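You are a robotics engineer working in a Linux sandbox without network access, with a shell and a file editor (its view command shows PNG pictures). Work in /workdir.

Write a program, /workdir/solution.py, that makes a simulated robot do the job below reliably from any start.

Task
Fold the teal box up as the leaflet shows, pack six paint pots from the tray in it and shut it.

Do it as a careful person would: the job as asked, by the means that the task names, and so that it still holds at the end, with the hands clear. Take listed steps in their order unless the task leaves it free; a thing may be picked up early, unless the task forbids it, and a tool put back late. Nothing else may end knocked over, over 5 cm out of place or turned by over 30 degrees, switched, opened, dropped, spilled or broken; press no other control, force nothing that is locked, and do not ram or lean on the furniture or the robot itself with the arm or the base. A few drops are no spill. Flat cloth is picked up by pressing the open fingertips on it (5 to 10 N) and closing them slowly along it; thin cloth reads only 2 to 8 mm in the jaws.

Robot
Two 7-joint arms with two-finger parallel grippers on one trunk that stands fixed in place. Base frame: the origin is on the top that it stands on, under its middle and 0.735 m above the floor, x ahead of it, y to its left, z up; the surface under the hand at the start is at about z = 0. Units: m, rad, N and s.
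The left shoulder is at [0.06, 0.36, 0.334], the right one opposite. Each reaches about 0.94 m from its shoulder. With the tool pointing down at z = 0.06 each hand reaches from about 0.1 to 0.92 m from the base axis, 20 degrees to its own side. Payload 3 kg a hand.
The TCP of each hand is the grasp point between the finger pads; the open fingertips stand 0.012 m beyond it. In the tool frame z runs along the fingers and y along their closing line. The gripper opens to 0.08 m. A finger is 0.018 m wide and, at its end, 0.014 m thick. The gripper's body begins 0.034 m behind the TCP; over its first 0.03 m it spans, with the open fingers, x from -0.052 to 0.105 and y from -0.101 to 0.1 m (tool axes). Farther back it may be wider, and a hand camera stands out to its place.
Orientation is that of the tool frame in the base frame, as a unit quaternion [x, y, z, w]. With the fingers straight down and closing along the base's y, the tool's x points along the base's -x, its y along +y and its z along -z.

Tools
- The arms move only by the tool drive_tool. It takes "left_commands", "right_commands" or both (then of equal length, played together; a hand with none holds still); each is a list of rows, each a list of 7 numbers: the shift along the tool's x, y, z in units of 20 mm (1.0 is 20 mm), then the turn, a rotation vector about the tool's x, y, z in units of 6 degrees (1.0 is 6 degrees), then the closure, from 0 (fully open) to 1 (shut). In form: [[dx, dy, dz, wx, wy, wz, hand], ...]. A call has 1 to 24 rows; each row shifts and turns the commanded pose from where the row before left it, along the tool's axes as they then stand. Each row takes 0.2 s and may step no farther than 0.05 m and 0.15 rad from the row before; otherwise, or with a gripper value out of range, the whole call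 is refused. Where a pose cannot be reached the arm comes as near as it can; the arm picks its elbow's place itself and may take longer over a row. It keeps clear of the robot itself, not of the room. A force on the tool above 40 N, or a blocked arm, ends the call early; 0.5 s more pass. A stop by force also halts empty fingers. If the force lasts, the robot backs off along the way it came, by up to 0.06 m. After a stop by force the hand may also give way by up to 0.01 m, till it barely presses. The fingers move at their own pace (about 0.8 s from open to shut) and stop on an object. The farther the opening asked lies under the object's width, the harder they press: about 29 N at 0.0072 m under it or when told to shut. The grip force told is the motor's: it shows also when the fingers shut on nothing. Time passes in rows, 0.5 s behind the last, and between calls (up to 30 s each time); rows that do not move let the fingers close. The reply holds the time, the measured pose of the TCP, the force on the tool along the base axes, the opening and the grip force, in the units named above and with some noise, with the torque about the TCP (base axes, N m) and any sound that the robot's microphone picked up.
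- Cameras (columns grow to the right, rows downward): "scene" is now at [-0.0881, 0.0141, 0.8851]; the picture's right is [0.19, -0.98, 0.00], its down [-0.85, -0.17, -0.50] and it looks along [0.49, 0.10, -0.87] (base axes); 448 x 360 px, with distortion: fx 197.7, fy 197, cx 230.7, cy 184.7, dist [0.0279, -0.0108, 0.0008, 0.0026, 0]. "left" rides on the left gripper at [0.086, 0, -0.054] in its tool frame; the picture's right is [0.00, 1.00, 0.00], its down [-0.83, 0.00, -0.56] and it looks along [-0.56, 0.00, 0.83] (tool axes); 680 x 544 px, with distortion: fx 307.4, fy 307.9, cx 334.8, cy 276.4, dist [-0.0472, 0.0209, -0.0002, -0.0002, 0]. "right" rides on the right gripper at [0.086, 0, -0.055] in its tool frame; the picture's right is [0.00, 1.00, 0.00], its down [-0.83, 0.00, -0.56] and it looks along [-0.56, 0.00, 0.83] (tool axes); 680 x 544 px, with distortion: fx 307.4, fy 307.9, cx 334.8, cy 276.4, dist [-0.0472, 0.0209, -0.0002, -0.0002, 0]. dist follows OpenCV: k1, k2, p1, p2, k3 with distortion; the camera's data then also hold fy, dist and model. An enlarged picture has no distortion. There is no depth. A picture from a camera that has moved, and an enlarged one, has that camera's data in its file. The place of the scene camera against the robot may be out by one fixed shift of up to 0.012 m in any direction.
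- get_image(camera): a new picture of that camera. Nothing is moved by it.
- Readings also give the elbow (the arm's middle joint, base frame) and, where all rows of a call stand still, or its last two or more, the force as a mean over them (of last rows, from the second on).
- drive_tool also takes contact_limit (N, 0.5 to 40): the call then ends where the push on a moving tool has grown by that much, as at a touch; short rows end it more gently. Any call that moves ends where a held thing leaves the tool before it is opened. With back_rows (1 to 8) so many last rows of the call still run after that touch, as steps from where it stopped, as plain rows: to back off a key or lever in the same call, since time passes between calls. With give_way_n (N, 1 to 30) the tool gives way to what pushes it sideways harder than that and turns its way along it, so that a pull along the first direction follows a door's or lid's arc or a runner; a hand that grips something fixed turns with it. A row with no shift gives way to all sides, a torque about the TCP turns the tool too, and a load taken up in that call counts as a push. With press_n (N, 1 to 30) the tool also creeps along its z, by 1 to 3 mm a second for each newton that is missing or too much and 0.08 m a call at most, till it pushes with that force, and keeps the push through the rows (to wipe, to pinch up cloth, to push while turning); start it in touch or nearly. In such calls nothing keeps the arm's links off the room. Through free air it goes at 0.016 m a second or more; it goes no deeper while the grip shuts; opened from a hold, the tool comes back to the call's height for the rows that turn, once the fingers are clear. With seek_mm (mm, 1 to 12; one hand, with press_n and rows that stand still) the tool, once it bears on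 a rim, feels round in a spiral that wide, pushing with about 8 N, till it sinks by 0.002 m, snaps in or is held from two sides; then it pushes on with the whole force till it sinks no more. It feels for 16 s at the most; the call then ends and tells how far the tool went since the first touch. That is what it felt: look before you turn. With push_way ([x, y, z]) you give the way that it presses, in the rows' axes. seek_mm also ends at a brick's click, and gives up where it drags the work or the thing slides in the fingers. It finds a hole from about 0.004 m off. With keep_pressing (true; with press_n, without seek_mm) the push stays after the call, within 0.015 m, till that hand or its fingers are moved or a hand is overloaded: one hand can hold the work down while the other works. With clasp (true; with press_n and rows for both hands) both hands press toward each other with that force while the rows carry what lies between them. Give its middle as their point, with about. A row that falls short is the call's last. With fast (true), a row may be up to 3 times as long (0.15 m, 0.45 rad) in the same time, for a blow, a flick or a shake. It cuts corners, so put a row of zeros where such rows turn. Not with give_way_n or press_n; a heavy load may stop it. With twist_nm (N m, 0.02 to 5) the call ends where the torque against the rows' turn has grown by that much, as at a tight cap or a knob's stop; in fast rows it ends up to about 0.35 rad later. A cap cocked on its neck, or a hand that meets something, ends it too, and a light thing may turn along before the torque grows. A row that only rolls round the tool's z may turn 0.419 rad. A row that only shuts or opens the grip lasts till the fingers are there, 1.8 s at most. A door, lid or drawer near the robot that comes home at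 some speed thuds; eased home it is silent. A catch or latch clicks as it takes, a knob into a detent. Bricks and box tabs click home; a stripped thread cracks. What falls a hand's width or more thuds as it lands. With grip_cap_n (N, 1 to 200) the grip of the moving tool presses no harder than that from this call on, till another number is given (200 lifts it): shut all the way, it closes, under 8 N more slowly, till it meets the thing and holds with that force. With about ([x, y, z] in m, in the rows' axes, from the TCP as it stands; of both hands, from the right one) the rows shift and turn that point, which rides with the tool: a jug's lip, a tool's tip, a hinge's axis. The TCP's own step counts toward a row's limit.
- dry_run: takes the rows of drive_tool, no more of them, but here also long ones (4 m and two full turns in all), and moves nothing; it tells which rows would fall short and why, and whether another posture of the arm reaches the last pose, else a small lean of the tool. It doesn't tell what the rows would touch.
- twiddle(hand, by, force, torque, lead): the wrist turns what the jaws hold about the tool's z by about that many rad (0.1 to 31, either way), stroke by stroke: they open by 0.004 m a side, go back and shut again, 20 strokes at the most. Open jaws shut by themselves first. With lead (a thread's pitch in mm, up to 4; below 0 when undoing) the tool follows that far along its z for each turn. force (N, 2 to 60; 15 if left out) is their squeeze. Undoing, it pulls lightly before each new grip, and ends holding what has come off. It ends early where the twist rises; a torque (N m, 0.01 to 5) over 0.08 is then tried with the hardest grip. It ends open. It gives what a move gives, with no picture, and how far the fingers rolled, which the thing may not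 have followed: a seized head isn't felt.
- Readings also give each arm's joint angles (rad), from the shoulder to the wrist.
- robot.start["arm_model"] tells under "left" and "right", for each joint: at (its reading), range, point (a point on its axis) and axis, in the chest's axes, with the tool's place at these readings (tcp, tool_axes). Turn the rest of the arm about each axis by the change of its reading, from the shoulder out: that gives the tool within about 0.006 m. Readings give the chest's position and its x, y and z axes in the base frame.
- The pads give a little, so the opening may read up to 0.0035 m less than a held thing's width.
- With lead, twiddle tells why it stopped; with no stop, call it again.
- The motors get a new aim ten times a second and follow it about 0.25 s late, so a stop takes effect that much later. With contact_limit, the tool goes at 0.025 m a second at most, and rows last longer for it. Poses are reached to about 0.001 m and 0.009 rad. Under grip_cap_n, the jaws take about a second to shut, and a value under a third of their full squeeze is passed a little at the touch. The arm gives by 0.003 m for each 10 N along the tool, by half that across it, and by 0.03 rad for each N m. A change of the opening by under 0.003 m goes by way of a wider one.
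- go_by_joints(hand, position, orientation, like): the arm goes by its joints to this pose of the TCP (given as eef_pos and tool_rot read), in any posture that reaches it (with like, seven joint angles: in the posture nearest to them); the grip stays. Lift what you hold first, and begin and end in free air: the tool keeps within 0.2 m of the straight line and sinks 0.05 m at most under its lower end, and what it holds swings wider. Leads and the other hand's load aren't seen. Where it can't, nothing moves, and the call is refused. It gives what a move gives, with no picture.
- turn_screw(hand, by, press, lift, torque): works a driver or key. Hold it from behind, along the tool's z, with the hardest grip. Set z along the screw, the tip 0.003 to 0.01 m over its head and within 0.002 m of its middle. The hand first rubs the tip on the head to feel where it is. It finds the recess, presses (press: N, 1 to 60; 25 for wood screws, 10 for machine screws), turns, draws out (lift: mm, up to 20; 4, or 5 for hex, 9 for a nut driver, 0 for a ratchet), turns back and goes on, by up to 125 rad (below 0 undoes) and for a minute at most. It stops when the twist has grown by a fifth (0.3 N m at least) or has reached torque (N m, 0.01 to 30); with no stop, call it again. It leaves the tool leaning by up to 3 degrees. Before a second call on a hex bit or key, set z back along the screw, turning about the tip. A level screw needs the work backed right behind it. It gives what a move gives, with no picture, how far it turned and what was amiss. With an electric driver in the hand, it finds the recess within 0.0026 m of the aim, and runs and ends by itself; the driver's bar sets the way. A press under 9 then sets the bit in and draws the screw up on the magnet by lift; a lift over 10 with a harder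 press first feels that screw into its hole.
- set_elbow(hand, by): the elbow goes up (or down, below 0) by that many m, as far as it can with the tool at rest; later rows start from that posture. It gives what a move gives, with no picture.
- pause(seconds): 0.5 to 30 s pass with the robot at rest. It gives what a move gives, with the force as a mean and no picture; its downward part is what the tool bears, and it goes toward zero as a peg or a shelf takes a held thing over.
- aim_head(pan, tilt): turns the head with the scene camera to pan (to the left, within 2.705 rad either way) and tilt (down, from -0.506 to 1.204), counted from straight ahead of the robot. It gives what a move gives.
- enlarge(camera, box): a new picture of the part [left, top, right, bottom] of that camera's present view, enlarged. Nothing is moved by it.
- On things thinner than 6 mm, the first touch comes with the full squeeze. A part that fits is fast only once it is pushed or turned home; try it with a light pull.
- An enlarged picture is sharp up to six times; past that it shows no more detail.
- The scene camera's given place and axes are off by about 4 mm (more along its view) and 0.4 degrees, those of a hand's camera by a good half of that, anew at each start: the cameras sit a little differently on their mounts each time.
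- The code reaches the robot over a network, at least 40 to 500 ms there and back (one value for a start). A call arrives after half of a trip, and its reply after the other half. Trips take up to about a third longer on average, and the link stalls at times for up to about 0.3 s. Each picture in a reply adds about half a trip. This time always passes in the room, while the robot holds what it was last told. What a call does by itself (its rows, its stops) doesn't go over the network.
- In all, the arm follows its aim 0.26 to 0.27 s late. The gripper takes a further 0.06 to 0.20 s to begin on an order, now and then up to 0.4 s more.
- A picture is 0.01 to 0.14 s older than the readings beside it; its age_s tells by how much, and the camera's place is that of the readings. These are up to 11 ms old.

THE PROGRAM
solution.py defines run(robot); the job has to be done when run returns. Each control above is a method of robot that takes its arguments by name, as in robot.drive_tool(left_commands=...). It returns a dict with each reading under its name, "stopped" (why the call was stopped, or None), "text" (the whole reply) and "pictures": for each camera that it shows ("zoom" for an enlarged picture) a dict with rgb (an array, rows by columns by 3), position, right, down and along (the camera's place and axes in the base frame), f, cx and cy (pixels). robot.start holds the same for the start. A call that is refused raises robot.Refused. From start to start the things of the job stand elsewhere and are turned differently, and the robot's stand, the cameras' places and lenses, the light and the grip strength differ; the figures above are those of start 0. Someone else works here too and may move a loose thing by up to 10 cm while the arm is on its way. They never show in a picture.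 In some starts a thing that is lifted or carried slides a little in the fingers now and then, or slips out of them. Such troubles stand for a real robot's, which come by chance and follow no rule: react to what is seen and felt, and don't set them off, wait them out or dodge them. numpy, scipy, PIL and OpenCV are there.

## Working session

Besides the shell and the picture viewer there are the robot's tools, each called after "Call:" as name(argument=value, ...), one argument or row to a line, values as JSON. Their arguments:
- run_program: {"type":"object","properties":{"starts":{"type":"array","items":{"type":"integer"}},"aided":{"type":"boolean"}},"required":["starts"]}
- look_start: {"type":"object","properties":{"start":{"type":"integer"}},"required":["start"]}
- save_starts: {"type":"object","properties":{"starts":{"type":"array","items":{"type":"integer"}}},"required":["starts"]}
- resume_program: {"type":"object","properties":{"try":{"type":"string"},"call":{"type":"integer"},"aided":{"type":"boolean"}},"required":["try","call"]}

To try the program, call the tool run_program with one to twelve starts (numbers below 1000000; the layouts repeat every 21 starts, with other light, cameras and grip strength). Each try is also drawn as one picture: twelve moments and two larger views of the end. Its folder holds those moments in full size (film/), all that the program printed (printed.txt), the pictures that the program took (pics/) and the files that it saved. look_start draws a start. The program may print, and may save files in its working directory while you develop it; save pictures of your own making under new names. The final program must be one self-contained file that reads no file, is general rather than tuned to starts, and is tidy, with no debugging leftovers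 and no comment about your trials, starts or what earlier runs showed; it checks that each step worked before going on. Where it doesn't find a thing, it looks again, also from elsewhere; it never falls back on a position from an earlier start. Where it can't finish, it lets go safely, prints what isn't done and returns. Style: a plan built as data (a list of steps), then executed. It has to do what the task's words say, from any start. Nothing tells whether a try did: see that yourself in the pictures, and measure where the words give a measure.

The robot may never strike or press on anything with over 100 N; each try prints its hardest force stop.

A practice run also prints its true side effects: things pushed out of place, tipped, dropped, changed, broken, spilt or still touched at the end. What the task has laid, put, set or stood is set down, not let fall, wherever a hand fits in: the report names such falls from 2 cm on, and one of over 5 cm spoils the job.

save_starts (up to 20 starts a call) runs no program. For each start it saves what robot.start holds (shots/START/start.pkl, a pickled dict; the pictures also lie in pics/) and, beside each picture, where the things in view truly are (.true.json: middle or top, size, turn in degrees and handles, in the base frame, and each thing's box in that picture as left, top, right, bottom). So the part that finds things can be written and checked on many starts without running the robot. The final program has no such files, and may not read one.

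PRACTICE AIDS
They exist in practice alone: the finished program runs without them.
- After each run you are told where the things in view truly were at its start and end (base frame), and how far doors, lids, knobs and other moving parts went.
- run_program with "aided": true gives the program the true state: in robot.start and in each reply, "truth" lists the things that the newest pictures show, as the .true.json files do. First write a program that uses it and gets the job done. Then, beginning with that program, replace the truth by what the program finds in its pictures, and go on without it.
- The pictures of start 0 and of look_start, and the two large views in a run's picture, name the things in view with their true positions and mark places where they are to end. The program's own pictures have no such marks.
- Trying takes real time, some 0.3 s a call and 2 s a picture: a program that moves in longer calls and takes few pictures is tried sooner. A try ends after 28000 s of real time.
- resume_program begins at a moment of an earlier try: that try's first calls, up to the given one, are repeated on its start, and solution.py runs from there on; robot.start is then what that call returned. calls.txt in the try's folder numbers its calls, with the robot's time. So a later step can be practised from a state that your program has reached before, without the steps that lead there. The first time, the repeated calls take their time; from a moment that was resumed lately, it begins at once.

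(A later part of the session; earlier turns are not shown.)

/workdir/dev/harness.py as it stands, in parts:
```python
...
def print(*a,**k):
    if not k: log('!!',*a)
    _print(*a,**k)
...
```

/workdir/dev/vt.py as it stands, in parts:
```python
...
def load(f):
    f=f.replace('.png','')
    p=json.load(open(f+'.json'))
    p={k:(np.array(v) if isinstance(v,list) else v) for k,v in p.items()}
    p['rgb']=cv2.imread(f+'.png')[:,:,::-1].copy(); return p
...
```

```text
truly, parts that move: teal box right lid wing turns from 90 (shut) to 0 (open) degrees: 0 at the start, 0 to 165.6 on the way, 88.6 at the end; teal box left lid wing turns from 90 (shut) to 0 (open) degrees: 0 at the start, 0 to 166.5 on the way, 88.7 at the end; teal box lid flap turns from 90 (shut) to 0 (open) degrees: 0 at the start, 0 to 116.9 on the way, 87.3 at the end; teal box lid turns from 90 (shut) to 0 (open) degrees: 0 at the start, -0.9 to 92.4 on the way, 92.4 at the end; teal box left back ear turns from 90 (shut) to 0 (open) degrees: 0 at the start, -2.5 to 172 on the way, 89.9 at the end; teal box back wall turns from 90 (shut) to 0 (open) degrees: -0 at the start, -1.4 to 87.6 on the way, 87.6 at the end; teal box right back ear turns from 90 (shut) to 0 (open) degrees: 0 at the start, -4 to 172 on the way, 89.9 at the end; teal box right side turns from 90 (shut) to 0 (open) degrees: -0 at the start, -0 to 136.6 on the way, 89.3 at the end
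Trying to fold up the right side: the left hand fell short of its aim
Trying to raise the front wall: the inner wall stands at only 1 degrees
Trying to fold up the left wing: the left lid wing stands at only 7 degrees
The box is folded, packed and shut.

start 107: the program ran to its end; ended at 1392 s after 908 calls; force stops 1, the hardest at 40 N; side effects: none; picture: runs/094_start107/film.png
truly, at the start (base frame, m): teal box middle [0.275, 0.22, 0.002], turned -21.0 degrees; paint pot middle [0.133, -0.172, 0.018], turned 76.0 degrees; teal box inside top [0.275, 0.221, 0.003], turned -21.0 degrees; paint pot middle [0.202, -0.184, 0.018], turned 88.0 degrees; paint pot middle [0.271, -0.197, 0.018], turned 60.0 degrees; paint pot middle [0.214, -0.117, 0.018], turned 62.0 degrees; paint pot middle [0.145, -0.105, 0.018], turned 90.0 degrees; paint pot middle [0.283, -0.13, 0.018], turned 74.0 degrees; box leaflet middle [0.554, 0.056, 0.133], turned -107.0 degrees; teal box right side middle [0.377, 0.181, 0.002], turned to -0.0 degrees (shut 90.0, open 0.0); teal box right front ear middle [0.341, 0.085, 0.002], turned to -0.0 degrees (shut 90.0, open 0.0); teal box right back ear middle [0.413, 0.276, 0.002], turned to 0.0 degrees (shut 90.0, open 0.0); folded blue t-shirt middle [0.326, -0.467, 0.031], turned -89.0 degrees; folded green t-shirt middle [0.328, -0.463, 0.01], turned -91.0 degrees; teal box right lid wing middle [0.439, 0.374, 0.002], turned to 0.0 degrees (shut 90.0, open 0.0); teal box front wall middle [0.238, 0.124, 0.002], turned to -0.0 degrees (shut 90.0, open 0.0)
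truly, at the end (base frame, m): teal box middle [0.318, 0.11, 0.002], turned -9.0 degrees; paint pot middle [0.296, 0.15, 0.017], turned -165.0 degrees; teal box inside top [0.318, 0.111, 0.003], turned -9.0 degrees; paint pot middle [0.27, 0.117, 0.017], turned -148.0 degrees; paint pot middle [0.314, 0.11, 0.017], turned 97.0 degrees; paint pot middle [0.286, 0.077, 0.017], turned 67.0 degrees; paint pot middle [0.361, 0.123, 0.017], turned 88.0 degrees; paint pot middle [0.345, 0.081, 0.017], turned 91.0 degrees; folded blue t-shirt middle [0.326, -0.467, 0.031], turned -89.0 degrees; folded green t-shirt middle [0.328, -0.463, 0.01], turned -91.0 degrees; teal box back wall middle [0.33, 0.186, 0.027], turned to 87.5 degrees (shut 90.0, open 0.0); teal box left back ear middle [0.274, 0.191, 0.027], turned to 89.5 degrees (shut 90.0, open 0.0); teal box right back ear middle [0.384, 0.173, 0.027], turned to 89.6 degrees (shut 90.0, open 0.0)
truly, parts that move: teal box right side turns from 90 (shut) to 0 (open) degrees: -0 at the start, -0 to 136.7 on the way, 89.2 at the end; teal box right front ear turns from 90 (shut) to 0 (open) degrees: -0 at the start, -0.9 to 142.7 on the way, 89.6 at the end; teal box right back ear turns from 90 (shut) to 0 (open) degrees: 0 at the start, -4.3 to 172 on the way, 89.6 at the end; teal box right lid wing turns from 90 (shut) to 0 (open) degrees: 0 at the start, 0 to 172 on the way, 89.8 at the end; teal box front wall turns from 90 (shut) to 0 (open) degrees: -0 at the start, -0.1 to 90.6 on the way, 89.4 at the end; teal box lid flap turns from 90 (shut) to 0 (open) degrees: 0 at the start, 0 to 114.8 on the way, 87.3 at the end; teal box lid turns from 90 (shut) to 0 (open) degrees: 0 at the start, -0.8 to 92.4 on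 the way, 92.4 at the end; teal box left lid wing turns from 90 (shut) to 0 (open) degrees: 0 at the start, -0.1 to 165.6 on the way, 88.4 at the end
Trying to fold up the left wing: stopped in row 4 (left hand): the arm was blocked (arm near the robot's body); the commanded pose is now the measured one
The box is folded, packed and shut.

start 108: the program ran to its end; ended at 1409 s after 903 calls; force stops 0; side effects: none; picture: runs/094_start108/film.png
truly, at the start (base frame, m): teal box middle [0.079, 0.175, 0.002], turned -81.0 degrees; paint pot middle [0.134, -0.117, 0.018], turned 25.0 degrees; teal box inside top [0.081, 0.176, 0.003], turned -81.0 degrees; paint pot middle [0.202, -0.24, 0.018], turned 9.0 degrees; paint pot middle [0.228, -0.145, 0.018], turned 11.0 degrees; paint pot middle [0.194, -0.084, 0.018], turned 39.0 degrees; paint pot middle [0.262, -0.207, 0.018], turned 23.0 degrees; paint pot middle [0.168, -0.178, 0.018], turned 37.0 degrees; box leaflet middle [0.589, 0.08, 0.133], turned -90.0 degrees; folded blue t-shirt middle [0.326, -0.517, 0.031], turned -89.0 degrees; folded green t-shirt middle [0.329, -0.513, 0.01], turned -91.0 degrees; teal box lid flap middle [0.367, 0.22, 0.002], turned to 0.0 degrees (shut 90.0, open 0.0); teal box right lid wing middle [0.294, 0.109, 0.002], turned to 0.0 degrees (shut 90.0, open 0.0)
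truly, at the end (base frame, m): teal box middle [0.339, 0.13, 0.002], turned 2.0 degrees; teal box lid middle [0.339, 0.137, 0.053], turned to 92.2 degrees (shut 90.0, open 0.0); teal box wall top middle [0.342, 0.056, 0.053], turned to 85.7 degrees (shut 90.0, open 0.0); teal box lid flap middle [0.342, 0.065, 0.032], turned to 87.5 degrees (shut 90.0, open 0.0); teal box inner wall middle [0.342, 0.06, 0.028], turned to 93.5 degrees (shut 90.0, open 0.0); teal box front wall middle [0.342, 0.053, 0.027], turned to 89.4 degrees (shut 90.0, open 0.0); teal box right lid wing middle [0.419, 0.137, 0.033], turned to 89.0 degrees (shut 90.0, open 0.0); teal box left lid wing middle [0.259, 0.13, 0.033], turned to 88.7 degrees (shut 90.0, open 0.0); teal box left front ear middle [0.287, 0.054, 0.027], turned to 89.6 degrees (shut 90.0, open 0.0); teal box right side middle [0.424, 0.133, 0.027], turned to 89.2 degrees (shut 90.0, open 0.0); teal box left side middle [0.255, 0.126, 0.027], turned to 89.2 degrees (shut 90.0, open 0.0); teal box back wall middle [0.336, 0.208, 0.027], turned to 87.7 degrees (shut 90.0, open 0.0); teal box left back ear middle [0.28, 0.201, 0.027], turned to 89.4 degrees (shut 90.0, open 0.0); box leaflet middle [0.589, 0.08, 0.133], turned -90.0 degrees; folded blue t-shirt middle [0.326, -0.517, 0.031], turned -89.0 degrees; folded green t-shirt middle [0.329, -0.513, 0.01], turned -91.0 degrees
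truly, parts that move: teal box lid flap turns from 90 (shut) to 0 (open) degrees: 0 at the start, 0 to 111.4 on the way, 87.5 at the end; teal box right lid wing turns from 90 (shut) to 0 (open) degrees: 0 at the start, 0 to 169.1 on the way, 89 at the end; teal box left lid wing turns from 90 (shut) to 0 (open) degrees: 0 at the start, -0.1 to 165.8 on the way, 88.7 at the end; teal box left back ear turns from 90 (shut) to 0 (open) degrees: 0 at the start, -1 to 168.7 on the way, 89.4 at the end; teal box lid turns from 90 (shut) to 0 (open) degrees: 0 at the start, -0.5 to 92.2 on the way, 92.2 at the end; teal box right back ear turns from 90 (shut) to 0 (open) degrees: 0 at the start, -3.2 to 172 on the way, 89.8 at the end; teal box back wall turns from 90 (shut) to 0 (open) degrees: -0 at the start, -1.5 to 87.7 on the way, 87.7 at the end; teal box right side turns from 90 (shut) to 0 (open) degrees: -0 at the start, -0 to 136.2 on the way, 89.2 at the end
The box is folded, packed and shut.

start 109: the program ran to its end; ended at 1222 s after 803 calls; force stops 2, the hardest at 40 N; side effects: none; picture: runs/094_start109/film.png
truly, at the start (base frame, m): teal box middle [0.152, 0.168, 0.002], turned -92.0 degrees; paint pot middle [0.098, -0.146, 0.018], turned 74.0 degrees; teal box inside top [0.154, 0.168, 0.003], turned -92.0 degrees; paint pot middle [0.181, -0.094, 0.018], turned 60.0 degrees; paint pot middle [0.249, -0.109, 0.018], turned 72.0 degrees; paint pot middle [0.112, -0.079, 0.018], turned 88.0 degrees; paint pot middle [0.235, -0.176, 0.018], turned 58.0 degrees; paint pot middle [0.166, -0.161, 0.018], turned 86.0 degrees; box leaflet middle [0.62, 0.112, 0.133], turned -97.0 degrees; folded blue t-shirt middle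 [0.326, -0.467, 0.031], turned -89.0 degrees; folded green t-shirt middle [0.328, -0.463, 0.01], turned -91.0 degrees; teal box lid flap middle [0.444, 0.158, 0.002], turned to 0.0 degrees (shut 90.0, open 0.0); teal box right lid wing middle [0.351, 0.062, 0.002], turned to 0.0 degrees (shut 90.0, open 0.0); teal box lid middle [0.351, 0.161, 0.002], turned to 0.0 degrees (shut 90.0, open 0.0); teal box left lid wing middle [0.358, 0.26, 0.002], turned to 0.0 degrees (shut 90.0, open 0.0); teal box right back ear middle [0.25, 0.055, 0.002], turned to 0.0 degrees (shut 90.0, open 0.0)
truly, at the end (base frame, m): teal box middle [0.373, 0.119, 0.002], turned -2.0 degrees; paint pot middle [0.347, 0.158, 0.017], turned 73.0 degrees; teal box inside top [0.373, 0.12, 0.003], turned -2.0 degrees; paint pot middle [0.321, 0.123, 0.017], turned -29.0 degrees; paint pot middle [0.367, 0.119, 0.017], turned 65.0 degrees; paint pot middle [0.342, 0.084, 0.017], turned 175.0 degrees; paint pot middle [0.414, 0.136, 0.017], turned 87.0 degrees; paint pot middle [0.403, 0.094, 0.017], turned 110.0 degrees; folded blue t-shirt middle [0.326, -0.467, 0.031], turned -89.0 degrees; folded green t-shirt middle [0.328, -0.463, 0.01], turned -91.0 degrees; teal box back wall middle [0.375, 0.196, 0.027], turned to 87.5 degrees (shut 90.0, open 0.0); teal box left back ear middle [0.319, 0.194, 0.027], turned to 89.4 degrees (shut 90.0, open 0.0); teal box right back ear middle [0.431, 0.19, 0.027], turned to 89.4 degrees (shut 90.0, open 0.0)
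truly, parts that move: teal box lid flap turns from 90 (shut) to 0 (open) degrees: 0 at the start, 0 to 113 on the way, 87.5 at the end; teal box right lid wing turns from 90 (shut) to 0 (open) degrees: 0 at the start, 0 to 163.5 on the way, 87.8 at the end; teal box lid turns from 90 (shut) to 0 (open) degrees: 0 at the start, -0.6 to 92.2 on the way, 92.2 at the end; teal box left lid wing turns from 90 (shut) to 0 (open) degrees: 0 at the start, 0 to 165.5 on the way, 88.5 at the end; teal box right back ear turns from 90 (shut) to 0 (open) degrees: 0 at the start, -4.3 to 172 on the way, 89.4 at the end; teal box left back ear turns from 90 (shut) to 0 (open) degrees: 0 at the start, -3.2 to 170.8 on the way, 89.4 at the end; teal box left side turns from 90 (shut) to 0 (open) degrees: -0 at the start, -0 to 136.1 on the way, 89.3 at the end; teal box back wall turns from 90 (shut) to 0 (open) degrees: -0 at the start, -1.2 to 87.5 on the way, 87.5 at the end
Trying to crease the right back ear: stopped in row 16 (right hand): the force on the tool passed its limit at 40 N (the readings are from after the stop); the commanded pose is now the measured one
The box is folded, packed and shut.

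start 119: the program ran to its end; ended at 1338 s after 830 calls; force stops 0; side effects: none; picture: runs/094_start119/film.png
truly, at the start (base frame, m): teal box middle [0.185, 0.128, 0.002], turned -68.0 degrees; paint pot middle [0.113, -0.247, 0.018], turned -165.0 degrees; teal box inside top [0.187, 0.129, 0.003], turned -68.0 degrees; paint pot middle [0.169, -0.102, 0.018], turned 165.0 degrees; paint pot middle [0.181, -0.241, 0.018], turned -179.0 degrees; paint pot middle [0.101, -0.108, 0.018], turned 179.0 degrees; paint pot middle [0.107, -0.178, 0.018], turned 167.0 degrees; paint pot middle [0.175, -0.171, 0.018], turned -167.0 degrees; box leaflet middle [0.628, 0.021, 0.133], turned -98.0 degrees; teal box right lid wing middle [0.41, 0.113, 0.002], turned to 0.0 degrees (shut 90.0, open 0.0); teal box right back ear middle [0.321, 0.065, 0.002], turned to 0.0 degrees (shut 90.0, open 0.0); teal box lid flap middle [0.455, 0.239, 0.002], turned to 0.0 degrees (shut 90.0, open 0.0); teal box lid middle [0.369, 0.204, 0.002], turned to 0.0 degrees (shut 90.0, open 0.0); teal box right side middle [0.227, 0.027, 0.002], turned to -0.0 degrees (shut 90.0, open 0.0)
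truly, at the end (base frame, m): teal box middle [0.367, 0.122, 0.002], turned 1.0 degrees; paint pot middle [0.338, 0.159, 0.017], turned 128.0 degrees; teal box inside top [0.367, 0.123, 0.003], turned 1.0 degrees; paint pot middle [0.315, 0.123, 0.017], turned -175.0 degrees; paint pot middle [0.362, 0.122, 0.017], turned 167.0 degrees; paint pot middle [0.338, 0.084, 0.017], turned 177.0 degrees; paint pot middle [0.407, 0.142, 0.017], turned 164.0 degrees; paint pot middle [0.397, 0.096, 0.017], turned 123.0 degrees; folded blue t-shirt middle [0.325, -0.517, 0.031], turned -89.0 degrees; folded green t-shirt middle [0.328, -0.513, 0.01], turned -91.0 degrees; teal box back wall middle [0.366, 0.199, 0.027], turned to 87.5 degrees (shut 90.0, open 0.0); teal box right back ear middle [0.421, 0.196, 0.027], turned to 89.5 degrees (shut 90.0, open 0.0); teal box left back ear middle [0.31, 0.194, 0.027], turned to 89.5 degrees (shut 90.0, open 0.0)
truly, parts that move: teal box right lid wing turns from 90 (shut) to 0 (open) degrees: 0 at the start, 0 to 163.2 on the way, 88.3 at the end; teal box right back ear turns from 90 (shut) to 0 (open) degrees: 0 at the start, -2.3 to 172 on the way, 89.5 at the end; teal box lid flap turns from 90 (shut) to 0 (open) degrees: 0 at the start, 0 to 111.4 on the way, 87.3 at the end; teal box lid turns from 90 (shut) to 0 (open) degrees: 0 at the start, -0.6 to 92.4 on the way, 92.4 at the end; teal box right side turns from 90 (shut) to 0 (open) degrees: -0 at the start, -0 to 135.6 on the way, 89.2 at the end; teal box left lid wing turns from 90 (shut) to 0 (open) degrees: 0 at the start, 0 to 165.8 on the way, 88.9 at the end; teal box left back ear turns from 90 (shut) to 0 (open) degrees: 0 at the start, -1.2 to 170.8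 on the way, 89.5 at the end; teal box back wall turns from 90 (shut) to 0 (open) degrees: -0 at the start, -1.2 to 87.5 on the way, 87.5 at the end
The box is folded, packed and shut.

start 120: the program ran to its end; ended at 1400 s after 874 calls; force stops 1, the hardest at 43 N; side effects: none; picture: runs/094_start120/film.png
truly, at the start (base frame, m): teal box middle [0.185, 0.111, 0.002], turned -89.0 degrees; paint pot middle [0.141, -0.125, 0.018], turned 67.0 degrees; teal box inside top [0.186, 0.111, 0.003], turned -89.0 degrees; paint pot middle [0.071, -0.119, 0.018], turned 95.0 degrees; paint pot middle [0.204, -0.199, 0.018], turned 65.0 degrees; paint pot middle [0.211, -0.132, 0.018], turned 79.0 degrees; paint pot middle [0.065, -0.187, 0.018], turned 81.0 degrees; paint pot middle [0.135, -0.193, 0.018], turned 93.0 degrees; folded blue t-shirt middle [0.326, -0.517, 0.031], turned -89.0 degrees; box leaflet middle [0.64, 0.09, 0.133], turned -87.0 degrees; folded green t-shirt middle [0.329, -0.513, 0.01], turned -91.0 degrees; teal box lid flap middle [0.476, 0.115, 0.002], turned to 0.0 degrees (shut 90.0, open 0.0); teal box right lid wing middle [0.388, 0.015, 0.002], turned to 0.0 degrees (shut 90.0, open 0.0); teal box lid middle [0.384, 0.113, 0.002], turned to 0.0 degrees (shut 90.0, open 0.0)
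truly, at the end (base frame, m): teal box middle [0.376, 0.104, 0.002], turned -8.0 degrees; paint pot middle [0.352, 0.144, 0.017], turned 92.0 degrees; teal box inside top [0.376, 0.105, 0.003], turned -8.0 degrees; paint pot middle [0.324, 0.111, 0.017], turned 130.0 degrees; paint pot middle [0.37, 0.104, 0.017], turned 24.0 degrees; paint pot middle [0.341, 0.071, 0.017], turned 57.0 degrees; paint pot middle [0.418, 0.118, 0.017], turned 67.0 degrees; paint pot middle [0.402, 0.076, 0.017], turned 109.0 degrees; folded blue t-shirt middle [0.326, -0.517, 0.031], turned -89.0 degrees; folded green t-shirt middle [0.329, -0.513, 0.01], turned -91.0 degrees; teal box left back ear middle [0.331, 0.184, 0.027], turned to 89.5 degrees (shut 90.0, open 0.0); teal box back wall middle [0.387, 0.181, 0.027], turned to 87.4 degrees (shut 90.0, open 0.0); teal box right back ear middle [0.441, 0.169, 0.027], turned to 89.6 degrees (shut 90.0, open 0.0)
truly, parts that move: teal box lid flap turns from 90 (shut) to 0 (open) degrees: 0 at the start, 0 to 140.8 on the way, 88.7 at the end; teal box right lid wing turns from 90 (shut) to 0 (open) degrees: 0 at the start, 0 to 165.3 on the way, 88.5 at the end; teal box lid turns from 90 (shut) to 0 (open) degrees: 0 at the start, -0.5 to 91.4 on the way, 90.8 at the end; teal box left lid wing turns from 90 (shut) to 0 (open) degrees: 0 at the start, 0 to 165.6 on the way, 88.5 at the end; teal box left back ear turns from 90 (shut) to 0 (open) degrees: 0 at the start, -0.9 to 170.9 on the way, 89.5 at the end; teal box back wall turns from 90 (shut) to 0 (open) degrees: -0 at the start, -1.7 to 87.4 on the way, 87.4 at the end; teal box right back ear turns from 90 (shut) to 0 (open) degrees: 0 at the start, -2.2 to 172 on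 the way, 89.6 at the end; teal box right side turns from 90 (shut) to 0 (open) degrees: -0 at the start, -0 to 135.6 on the way, 90.5 at the end
Trying to fold up the left wing: the left lid wing stands at only 5 degrees
Trying to shut the lid and see that it stays so with the hands away: stopped in row 7 (left hand): the force on the tool passed its limit at 43 N (the readings are from after the stop); the commanded pose is now the measured one
The box is folded, packed and shut.
```

```bash
cd /workdir; ls runs/094_start120 runs/094_start120/film; ls runs/094_start120/pics | tail -8; cat > dev/ends.py <<'E'
import sys,glob,cv2,numpy as np
run=sys.argv[1]; T=[]
for d in sorted(glob.glob(f'/workdir/runs/{run}_start*')):
    f=sorted(glob.glob(d+'/pics/*zoom*.png')+glob.glob(d+'/pics/*zoom*.jpg'),key=lambda s:int(s.split('/')[-1].split('_')[0]))[-1]
    im=cv2.resize(cv2.imread(f),(400,320)); cv2.putText(im,d.split('_')[-1],(4,20),0,0.7,(0,0,255),2); T.append(im)
while len(T)%4: T.append(T[0]*0)
cv2.imwrite('/workdir/my/ends.jpg',np.vstack([np.hstack(T[i:i+4]) for i in range(0,len(T),4)]))
E
python3 dev/ends.py 094
```

```text
runs/094_start120:
calls.txt
film
film.png
pics
printed.txt
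solution.py

runs/094_start120/film:
00_0s.png
01_92s.png
02_230s.png
03_377s.png
04_542s.png
05_682s.png
06_922s.png
07_1068s.png
08_1134s.png
09_1180s.png
10_1249s.png
11_1400s.png
891_zoom.json
891_zoom.png
892_left.json
892_left.png
893_right.json
893_right.png
915_zoom.json
915_zoom.png
```

View /workdir/my/ends.jpg

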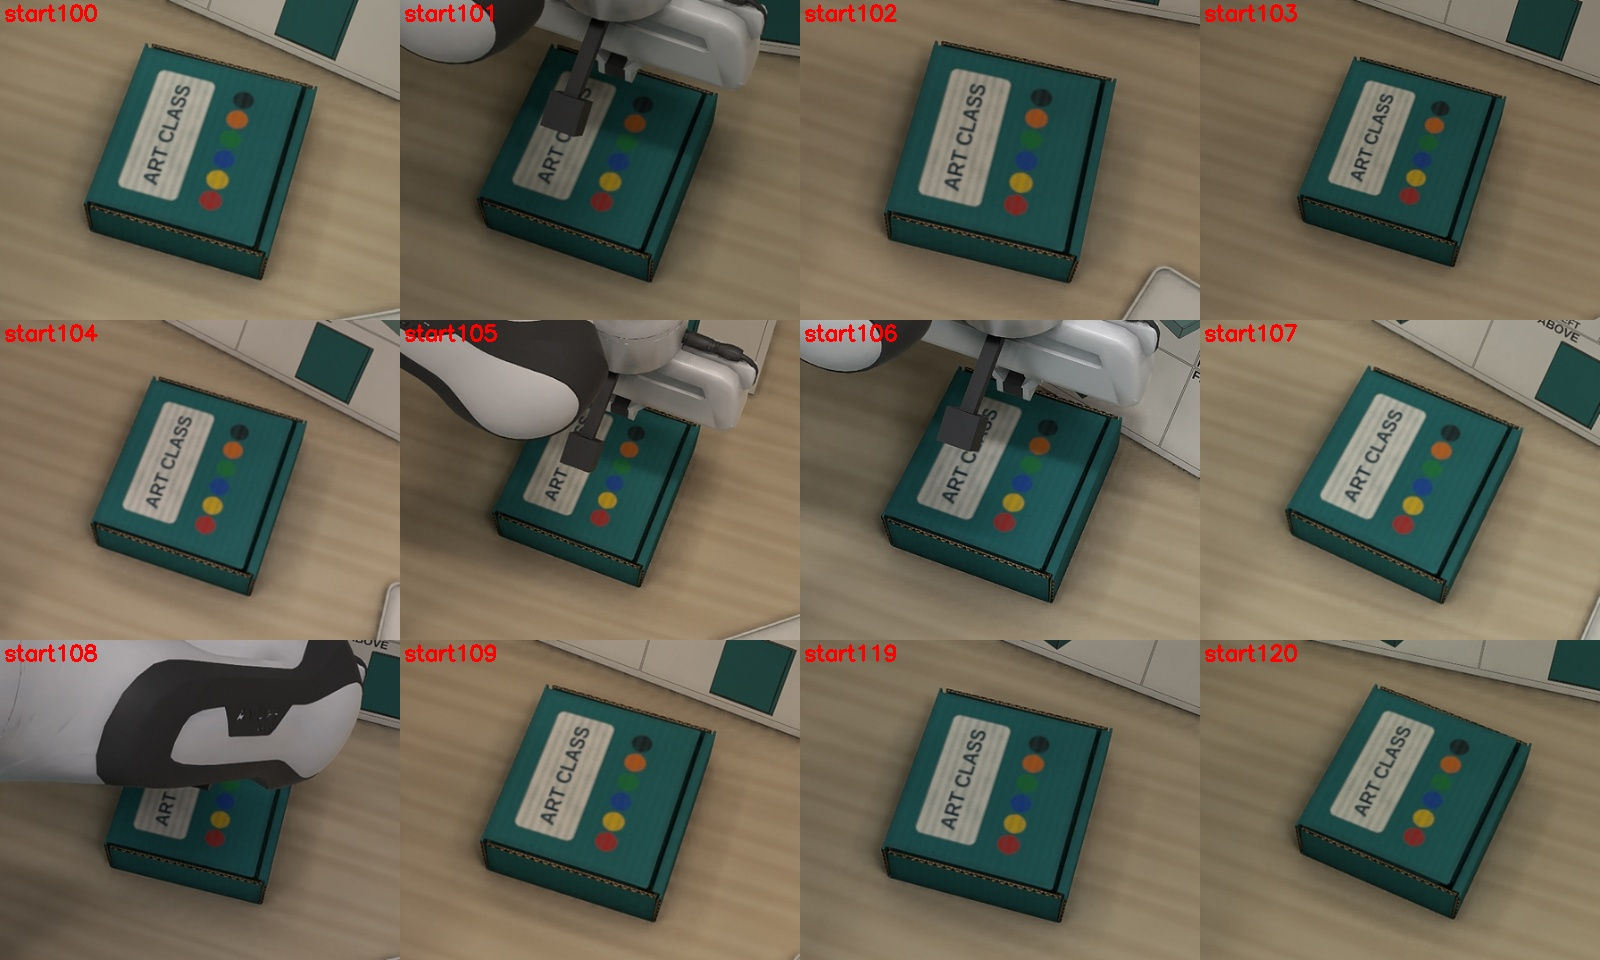

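```bash
cd /workdir; for s in 103 104 120; do echo == $s; grep -n -i -B3 -A8 "held thing\|stopped" runs/094_start$s/calls.txt | cut -c1-170 | tail -32; done 2>&1 | head -110; head -3 runs/094_start120/calls.txt | cut -c1-200
```

```text
== 103
== 104
== 120
1 1.0 s drive_tool
2 2.3 s drive_tool
3 4.5 s go_by_joints
```

View /workdir/runs/094_start108/film.png

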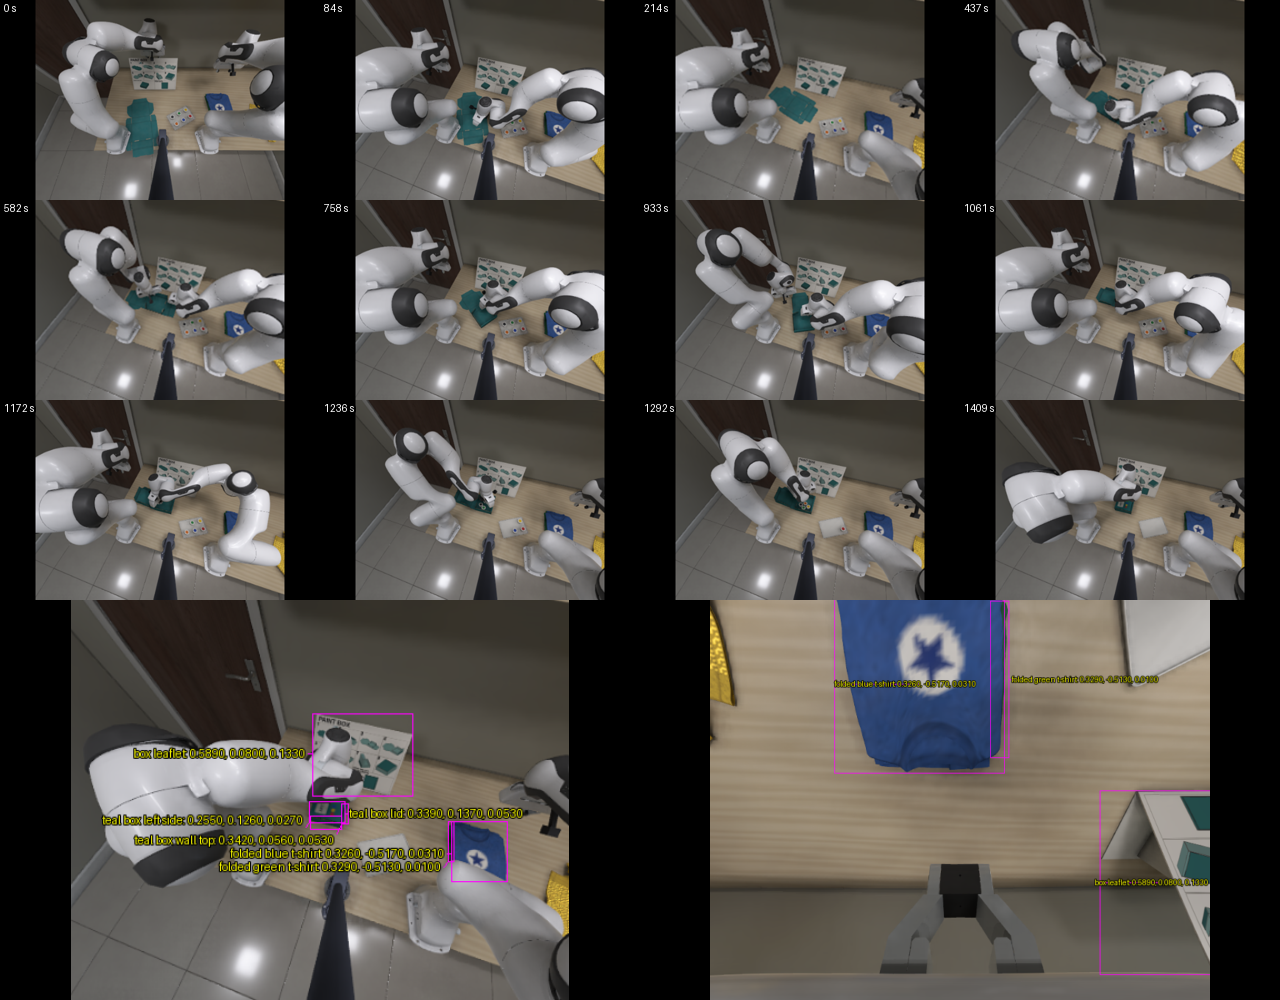

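```bash
cd /workdir; for s in 103 104 120; do echo == $s; grep aim_head runs/094_start$s/calls.txt | tr '\n' ';'; echo; ls runs/094_start$s/pics/*.png | wc -l; ls runs/094_start$s/pics/ | grep png | sed 's/.png//' | sort -n | tail -150 | sed 's/_scene/S/;s/_zoom/z/;s/_left/L/;s/_right/R/' | tr '\n' ' '; echo; done; cat runs/094_start120/pics/915_zoom.json | head -c 600
```

```text
== 103
5 8.6 s aim_head;35 62.3 s aim_head;170 303.9 s aim_head;595 1110.2 s aim_head;662 1232.8 s aim_head;738 1355.2 s aim_head;
368
607S 608z 609L 610R 616z 617L 618R 625S 626z 627L 628R 638S 639z 640z 641z 642z 648S 649z 650L 651R 657z 658L 659R 665S 666z 667L 668R 678z 679L 680R 681z 682z 683L 684R 705S 706z 707L 708L 712S 713z 714z 715L 716z 717z 718z 719z 723S 724z 725L 726L 731S 732z 733L 738z 739L 740z 741z 742L 743z 744z 745L 750S 751z 752L 753L 758S 759z 760L 765z 766L 767z 768z 769L 770z 771z 772L 777S 778z 779L 780L 788S 789z 790z 791L 792z 793z 794z 795z 800S 801z 802L 803L 808S 809z 810L 815z 816L 817z 818z 819L 820z 821z 822L 827S 828z 829L 830L 835S 836z 837L 842z 843L 844z 845z 846L 847z 848z 849L 854S 855z 856L 857L 862S 863z 864L 869z 870L 871z 872z 873L 874z 875z 876L 881S 882z 883L 888S 889z 890L 895z 896L 897z 898z 899L 907S 908z 909L 910R 933z 934z 
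== 104
4 7.2 s aim_head;38 65.2 s aim_head;170 301.9 s aim_head;932 1745.4 s aim_head;
381
732z 733L 734R 739S 740z 741L 742R 748z 749L 750R 756S 757z 758L 759R 765z 766L 767R 774S 775z 776L 782z 783L 790S 791z 792L 793R 799z 800L 801R 808S 809z 810L 811R 821z 822L 823R 824z 825z 826L 827R 834S 835z 836L 837R 838R 843S 844z 845L 846R 851z 852L 853R 854z 855z 856R 857z 858z 859R 866S 867z 868L 869L 874S 875z 876L 881z 882L 883z 884z 885L 886z 887z 888L 892S 893z 894L 895L 900S 901z 902L 907z 908L 909z 910z 911L 912z 913z 914L 919S 920z 921L 922L 927S 928z 929L 934z 935L 936z 937z 938L 939z 940z 941L 946S 947z 948L 949L 954S 955z 956L 961z 962L 963z 964z 965L 966z 967z 968L 973S 974z 975L 984S 985z 986z 987L 988z 989z 990z 991z 996S 997z 998L 999R 1000R 1005S 1006z 1007L 1008R 1013z 1014L 1015R 1016z 1017z 1018R 1027S 1028z 1029L 1030R 1053z 1054z 
== 120
6 9.8 s aim_head;35 53.8 s aim_head;152 244.7 s aim_head;489 808.3 s aim_head;836 1327.0 s aim_head;
344
560L 561R 568z 569L 570R 577S 578z 579L 580R 588z 589L 590R 596S 597z 598L 599R 606z 607L 608R 612S 613z 614L 615R 622z 623L 624R 631S 632z 633L 634R 640z 641L 642R 649S 650z 651L 652R 658z 659L 660R 668S 669z 670L 671R 681z 682L 683R 684z 685z 686L 687R 693S 694z 695L 696L 701S 702z 703L 708z 709L 710z 711z 712L 713z 714z 715L 720S 721z 722L 723L 728S 729z 730L 735z 736L 737z 738z 739L 740z 741z 742L 747S 748z 749L 750L 755S 756z 757L 762z 763L 764z 765z 766L 767z 768z 769L 774S 775z 776L 781S 782z 783L 788z 789L 790z 791z 792L 793z 794z 795L 800S 801z 802L 807S 808z 809L 814z 815L 816z 817z 818L 819z 820z 821L 826S 827z 828L 833S 834z 835L 840z 841L 842z 843z 844L 852S 853z 854L 855R 878S 879z 880z 881L 882z 883z 890S 891z 892L 893R 915z 
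{"position": [-0.0941, 0.0205, 0.8813], "right": [0.2968, -0.9549, 0.0], "down": [-0.8514, -0.2647, -0.4528], "along": [0.4324, 0.1344, -0.8916], "f": 1188.1, "cx": 168.0, "cy": 212.1, "age_s": 0.105}
```

```bash
cd /workdir; cat > dev/sheet.py <<'E'
import sys,glob,cv2,numpy as np
T=[]
for a in sys.argv[1:]:
    if 'start' in a: d='/workdir/runs/'+a; continue
    f=glob.glob(f'{d}/pics/{int(a):03d}_*.png')[0]
    im=cv2.resize(cv2.imread(f),(400,320)); cv2.putText(im,d.split('start')[-1]+' '+f.split('/')[-1][:-4],(4,20),0,0.6,(0,0,255),2); T.append(im)
while len(T)%4: T.append(T[0]*0)
cv2.imwrite('/workdir/my/m.jpg',np.vstack([np.hstack(T[i:i+4]) for i in range(0,len(T),4)]))
E
python3 dev/sheet.py 094_start103 780 789 794 803 094_start104 975 985 990 1000 094_start120 844 879 880 881
```

```text
(no output)
```

View /workdir/my/m.jpg

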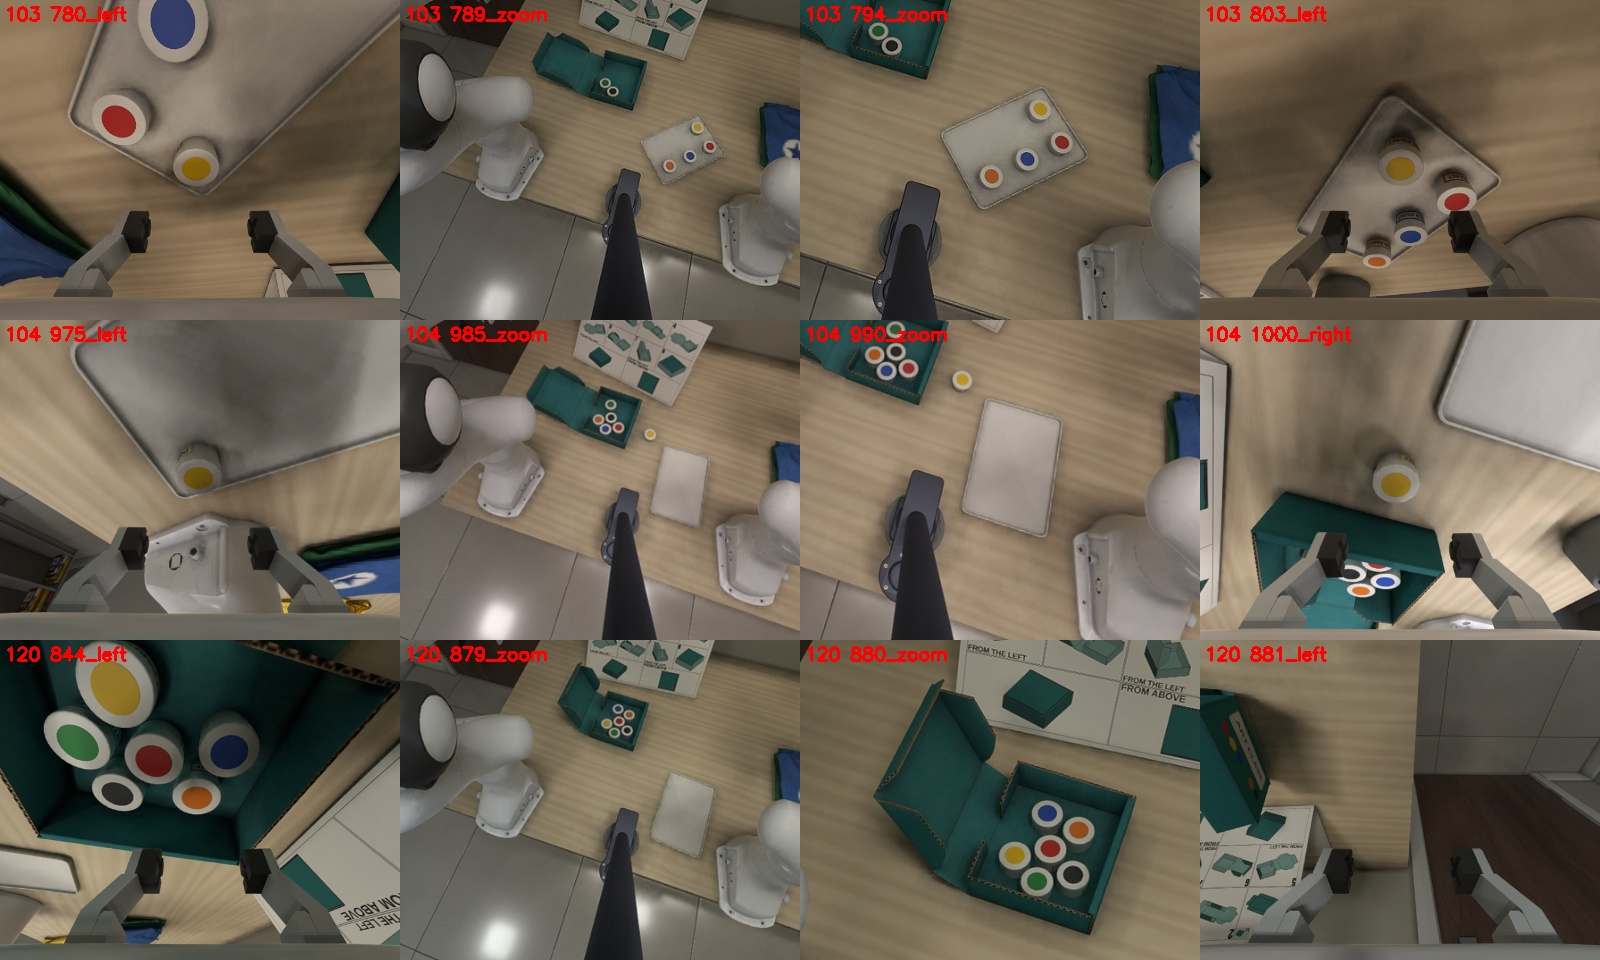

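```bash
cd /workdir; python3 - <<'E'
import json,numpy as np,glob
def tool(f):
    j=json.load(open(f)); C=np.column_stack([j['right'],j['down'],j['along']])
    M=np.column_stack([(0,1,0),(-.83,0,-.56),(-.56,0,.83)]); R=C@M.T; p=np.array(j['position'])-R@[.086,0,-.054]
    return p.round(3),np.degrees(np.arccos(min(1,-R[2,2]/np.linalg.norm(R[:,2])))).round(0),(np.degrees(np.arcsin(R[2,:2]))).round(0)
for d,ns in (('103',(726,753,780,803,830,857,883)),('104',(837,869,895,922,949,975,1000))):
    for n in ns: print(d,n,*tool(glob.glob(f'runs/094_start{d}/pics/{n}_*.json')[0]))
E
sed -n 210,370p src/70_moves.py
```

```text
103 726 [ 0.229 -0.116  0.094] 10.0 [10. -0.]
103 753 [ 0.186 -0.101  0.093] 0.0 [-0. -0.]
103 780 [ 0.28  -0.166  0.093] 0.0 [-0. -0.]
103 803 [ 0.277 -0.166  0.093] 0.0 [-0.  0.]
103 830 [ 0.136 -0.106  0.093] 0.0 [0. 0.]
103 857 [ 0.183 -0.157  0.093] 0.0 [-0.  0.]
103 883 [ 0.228 -0.211  0.092] 0.0 [-0.  0.]
104 837 [ 0.228 -0.108  0.095] 10.0 [10. -0.]
104 869 [ 0.159 -0.111  0.093] 0.0 [-0. -0.]
104 895 [ 0.23  -0.183  0.094] 10.0 [10. -0.]
104 922 [ 0.088 -0.111  0.093] 0.0 [-0.  0.]
104 949 [ 0.157 -0.18   0.092] 0.0 [-0. -0.]
104 975 [ 0.089 -0.177  0.095] 10.0 [-10.  -0.]
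104 1000 [ 0.28  -0.018  0.093] 0.0 [-0.  0.]


def raise_paths(box, to=68):
    """The jaws pinch a standing wing and swing the lid up around the foot of the back wall."""
    paths, rest = [], spring_back(to)
    for x, y, half, lean in itertools.product((-79.5, 79.5), (200, 220), (0, 180), (26, 34, 42)):
        tool = pointing_down(half, lean * Y)

        def at(angle, gap, back=0, checked=True):
            folds = {"back wall": angle, "lid": max(box.swing - angle, 0)}
            R, t = box.folded(folds).frames()["lid"]
            return Way(R @ ((x, y, 33) - back * tool[:, 2]) + t, R @ tool, gap, 0.08, [folds] if checked else None)

        start = box.folds["back wall"]
        up = [at(a, 0, checked=i % 6 == 5) for i, a in enumerate(np.linspace(start, to, 19)[1:])]
        back = [at(a, 0, checked=False) for a in np.linspace(to, rest, 9)[1:]]
        paths.append(Path([[at(start, 40, 70), at(start, 40)], up + back, [at(rest, 30, 70)]], abs(lean - 34) / 40))
    return paths


# Swing of the lid, the rear fingertip's distance from its end, lean, gap and the flap's fold.
LID_OVER = [(20, 7, 50, 80, 59), (50, 17, 47, 80, 59), (65, 24, 42, 80, 59), (80, 28, 34, 80, 59), (92, 30, 27, 80, 59),
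            (104, 30, 20, 80, 59), (116, 30, 15, 80, 59), (128, 30, 12, 80, 59), (142, 30, 9, 80, 59), (156, 30, 6, 80, 59)]
FLAP_IN = [(156, 40, 6, 64, 59), (156, 40, -2, 64, 59), (156, 39, -7, 58, 72), (157, 38, -11, 51, 85),
           (157, 37, -14, 42, 98), (158, 36, -16, 33, 112), (162, 36, -20, 33, 112), (166, 35, -23, 33, 110)]
LID_DOWN = [(168, 33, -10, 56, 100), (172, 33, 0, 56, 97), (176, 33, 4, 56, 94), (179.5, 33, 4, 56, 90)]
TUCKED, SHUT = 162, 177         # swings from which the flap is behind the front wall, and the lid is down


def lid_folds(swing, flap, lag=0):
    """How a swing of the lid is shared between its two creases. The back wall lags once the lid's own crease is broken in."""
    back = np.interp(swing, (0, 30, 85, 115, 180), (0, 30, 76, 89, 90)) - lag
    return {"back wall": back, "lid": swing - back, "lid flap": flap}


def steady_paths(rng, count=1200):
    """A fingertip presses on an end of the front wall, from outside so that the lid and its flap can come down."""
    paths, states = [], [lid_folds(swing, 30) for swing in range(114, 157, 6)] + [lid_folds(156, 59), lid_folds(160, 85)]
    for _ in range(count):
        side = rng.choice((-1, 1))
        lean = heading(side * rng.uniform(20, 90) - 90) * rng.uniform(20, 55)
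        R = pointing_down(rng.uniform(0, 360), lean)
        paths.append(press_path((side * 78, RIM_Y, RIM_HEIGHT), R, 0, states, lean_cost(lean / 2)))
    return paths


def shut_paths(box):
    """The rear finger pushes the lid over and down, and the front finger tucks the flap in behind the front wall."""
    paths, lag = [], lid_folds(box.swing, 0)["back wall"] - box.folds["back wall"]
    swings = np.linspace(box.swing, LID_OVER[-1][0], 13)
    rows = np.column_stack([swings] + [np.interp(swings, *np.array(LID_OVER).T[[0, k]]) for k in range(1, 5)])
    tables = (rows, FLAP_IN, LID_DOWN) if box.swing < TUCKED else (LID_DOWN[:1], [], LID_DOWN)
    for x, half, side in itertools.product((-40, -20, 0, 20, 40), (90, 270), (0, -10, 10, -20, 20)):
        def at(swing, back, lean, gap, flap, off=(0, 0, 0), speed=0.07, checked=False):
            folds = lid_folds(swing, flap, np.interp(swing - box.swing, (0, 70), (lag, 0)))
            R, t = box.folded(folds).frames()["lid"]
            tool = turn(X, -lean) @ pointing_down(half, side * X)
            along = R @ Y if swing > 90 - lean else turn(X, -lean) @ UP
            tip = R @ (x, 270.5, 0) + t - back * along + off
            p = tip - TIP * tool[:, 2] - gap / 2 * tool[:, 1] * np.sign(tool[1, 1])
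            return Way(p, tool, gap, speed, [folds] if checked else None)

        down = [at(*tables[0][0], off=off, checked=True) for off in ((0, 40, 80), (0, 30, 10), (0, 8, -4))]
        over = [at(*row, checked=i % 4 == 0) for i, row in enumerate(tables[0])]
        tuck, shut = ([at(*row, speed=0.02, checked=row is table[-1]) for row in table] for table in tables[1:])
        leave = [at(*LID_DOWN[-1], off=(0, 0, 60), checked=True)]
        paths.append(Path([down, over, tuck, shut, leave], lean_cost(2 * side * X) + abs(x) / 200))
    return paths


def next_spot(packed, rng):
    """Where the next pot goes and the jaws' bearing there, in the roomiest packing of all that are still to come."""
    jaws, tips = corners(finger_blocks(POT_RELEASE)) * (1, 1, 0), finger_blocks(POT_RELEASE)[[0, 3]]

    def gaps(spots):
        places, found = [np.append(place[:2], 0) for place in packed], []
        for x, y, closing in spots.reshape(-1, 3):
            place, R = np.array([x, y, 0]), turn(UP, closing - 90)
            others = np.reshape(places, (-1, 3)) - place
            found += [INSIDE - abs(place + jaws @ R.T).max(0)[:2], INSIDE - POT_RADIUS - 8 - abs(place[:2]),
                      length(others) - 2 * POT_RADIUS - 1, *(block_distance(others @ R, *tip) - POT_RADIUS for tip in tips)]
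            places.append(place)
        return np.concatenate(found)

    def improved(spots):
        return optimize.minimize(lambda v: -v[-1], np.append(spots, 0), method="SLSQP", options={"maxiter": 30, "ftol": 0.01},
                                 constraints={"type": "ineq", "fun": lambda v: gaps(v[:-1]) - v[-1]}).x[:-1]

    best = improved(PACKING[len(packed):])
    for _ in range(15):
        if gaps(best).min() < 2:
            guess = rng.uniform((-50, -38, 0), (50, 38, 180), (POTS - len(packed), 3))
            best = max(best, improved(guess), key=lambda spots: gaps(spots).min())
    return best[:3]


def pot_paths(lid, goal, bearings, leans=(0, -10, 10)):
    """The jaws take a pot by its lid, lift it just over the walls and set it down, turned to one of some bearings."""
    paths = []
    for take, put, lean, gap in itertools.product(range(0, 360, 20), bearings, leans, (60, 48)):
        def at(top, closing, gap, speed=0.12, folds=AS_IT_IS):
            R = pointing_down(closing) @ turn(Y, lean)
            return Way(top - (POT_GRASP + 8 - abs(lean) / 5) * UP - (TIP + 8) * R[:, 2], R, gap, speed, folds)

        start, end, twist = above(lid, POT_CARRY), above(goal, POT_CARRY), wrap(put - take)
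        across = [at(start + s * (end - start), take + s * twist, 2 * POT_RADIUS) for s in (0, 0.33, 0.67, 1)]
        paths.append(Path([[at(start, take, gap), at(lid, take, gap, 0.06)],
                           across + [at(goal + 10 * UP, put, 2 * POT_RADIUS, 0.06, None)],
                           [at(goal, put, POT_RELEASE, 0.01)], [at(end, put, POT_RELEASE, folds=None)]],
                          abs(lean) / 20 + abs(twist) / 400 + (60 - gap) / 12, False))
    return paths


def taken_along(boxes, way):
    """A tool pose that goes along with the box to each of its later places, in the frame of the first."""
    return [way._replace(p=boxes[0].local(box.world(way.p)), R=boxes[0].axes.T @ box.axes @ way.R) for box in boxes[1:]]


def drag_paths(boxes, rng, count=500):
    """Both open fingertips press on flat card and take it through a series of places.

    The table rubs at the corners of the panel pressed on, so the card turns along best under tips near those.
    """
    first, last = boxes[0], boxes[-1]
    flat = [PANELS[name].outline[:, :2] for name, (R, _) in first.frames().items() if R[2, 2] > 0.999 and len(PANELS[name].outline) == 4]
    low, high = np.array([np.sort(outline, axis=0)[1:3] for outline in flat]).swapaxes(0, 1)
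    twist, paths = np.radians(abs(last.place[2] - first.place[2])), []
    while len(paths) < count:
        R, p = pointing_down(rng.uniform(0, 360)), np.append(rng.uniform(low.min(0), high.max(0)), CARD)
        tips = p + np.outer((-1, 1), R[:, 1]) * (WIDE_OPEN + FINGER_THICKNESS) / 2
        inside = np.minimum(tips[:, None, :2] - low, high - tips[:, None, :2]).min(2)
        if inside.max(1).min() < 12:
            continue
        on = inside.argmax(1)
        spread = ((tips[:, :2] - low[on]) * (high[on] - tips[:, :2])).sum(1) * twist ** 2
        slip = np.mean(spread / (spread + (length(last.world(tips) - first.world(tips)) / MM) ** 2 + 1))
        lean = rng.choice((-7, 7, -20, 20))
        R = R @ turn(Y, lean)
        p = p - fingertip(R, -UP)
        down = [Way(above(p), R, WIDE_OPEN, folds=AS_IT_IS), Way(p + 10 * UP, R, WIDE_OPEN),
                Way(p + 3 * UP, R, WIDE_OPEN, 0.02, AS_IT_IS)]
        along = taken_along(boxes, Way(p, R, WIDE_OPEN, DRAG_SPEED, AS_IT_IS))
        paths.append(Path([down, along, taken_along(boxes, down[0])[-1:]], 5 * slip + lean_cost(lean * X), False))
    return paths


def carry_paths(boxes):
    """The jaws pinch a standing wall and slide the box through a series of places."""
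    first, paths, height = boxes[0], [], 28
    walls = [PANELS[name] for name in ("left side", "right side") if first.folds[name] > 55]
    if first.folds["wall top"] > 70:
        walls, height = walls + [PANELS["front wall"]._replace(hinge=RIM_Y * Y)], CARD + POT_HEIGHT + 6
    for wall, along in itertools.product(walls, (-30, 0, 30)):
        for R, cost in facing(wall, (0,), (0, -18, 18), (0,)):
            p = above(wall.hinge + along * np.cross(wall.out, UP), height) - TIP * R[:, 2]
            down = [Way(q, R, 56, folds=AS_IT_IS) for q in (above(p), p)]
            slide = taken_along(boxes, Way(p, R, 0, 0.07, AS_IT_IS))
            paths.append(Path([down, slide, taken_along(boxes, Way(above(p), R, 40, folds=AS_IT_IS))[-1:]], cost))
    return paths
```

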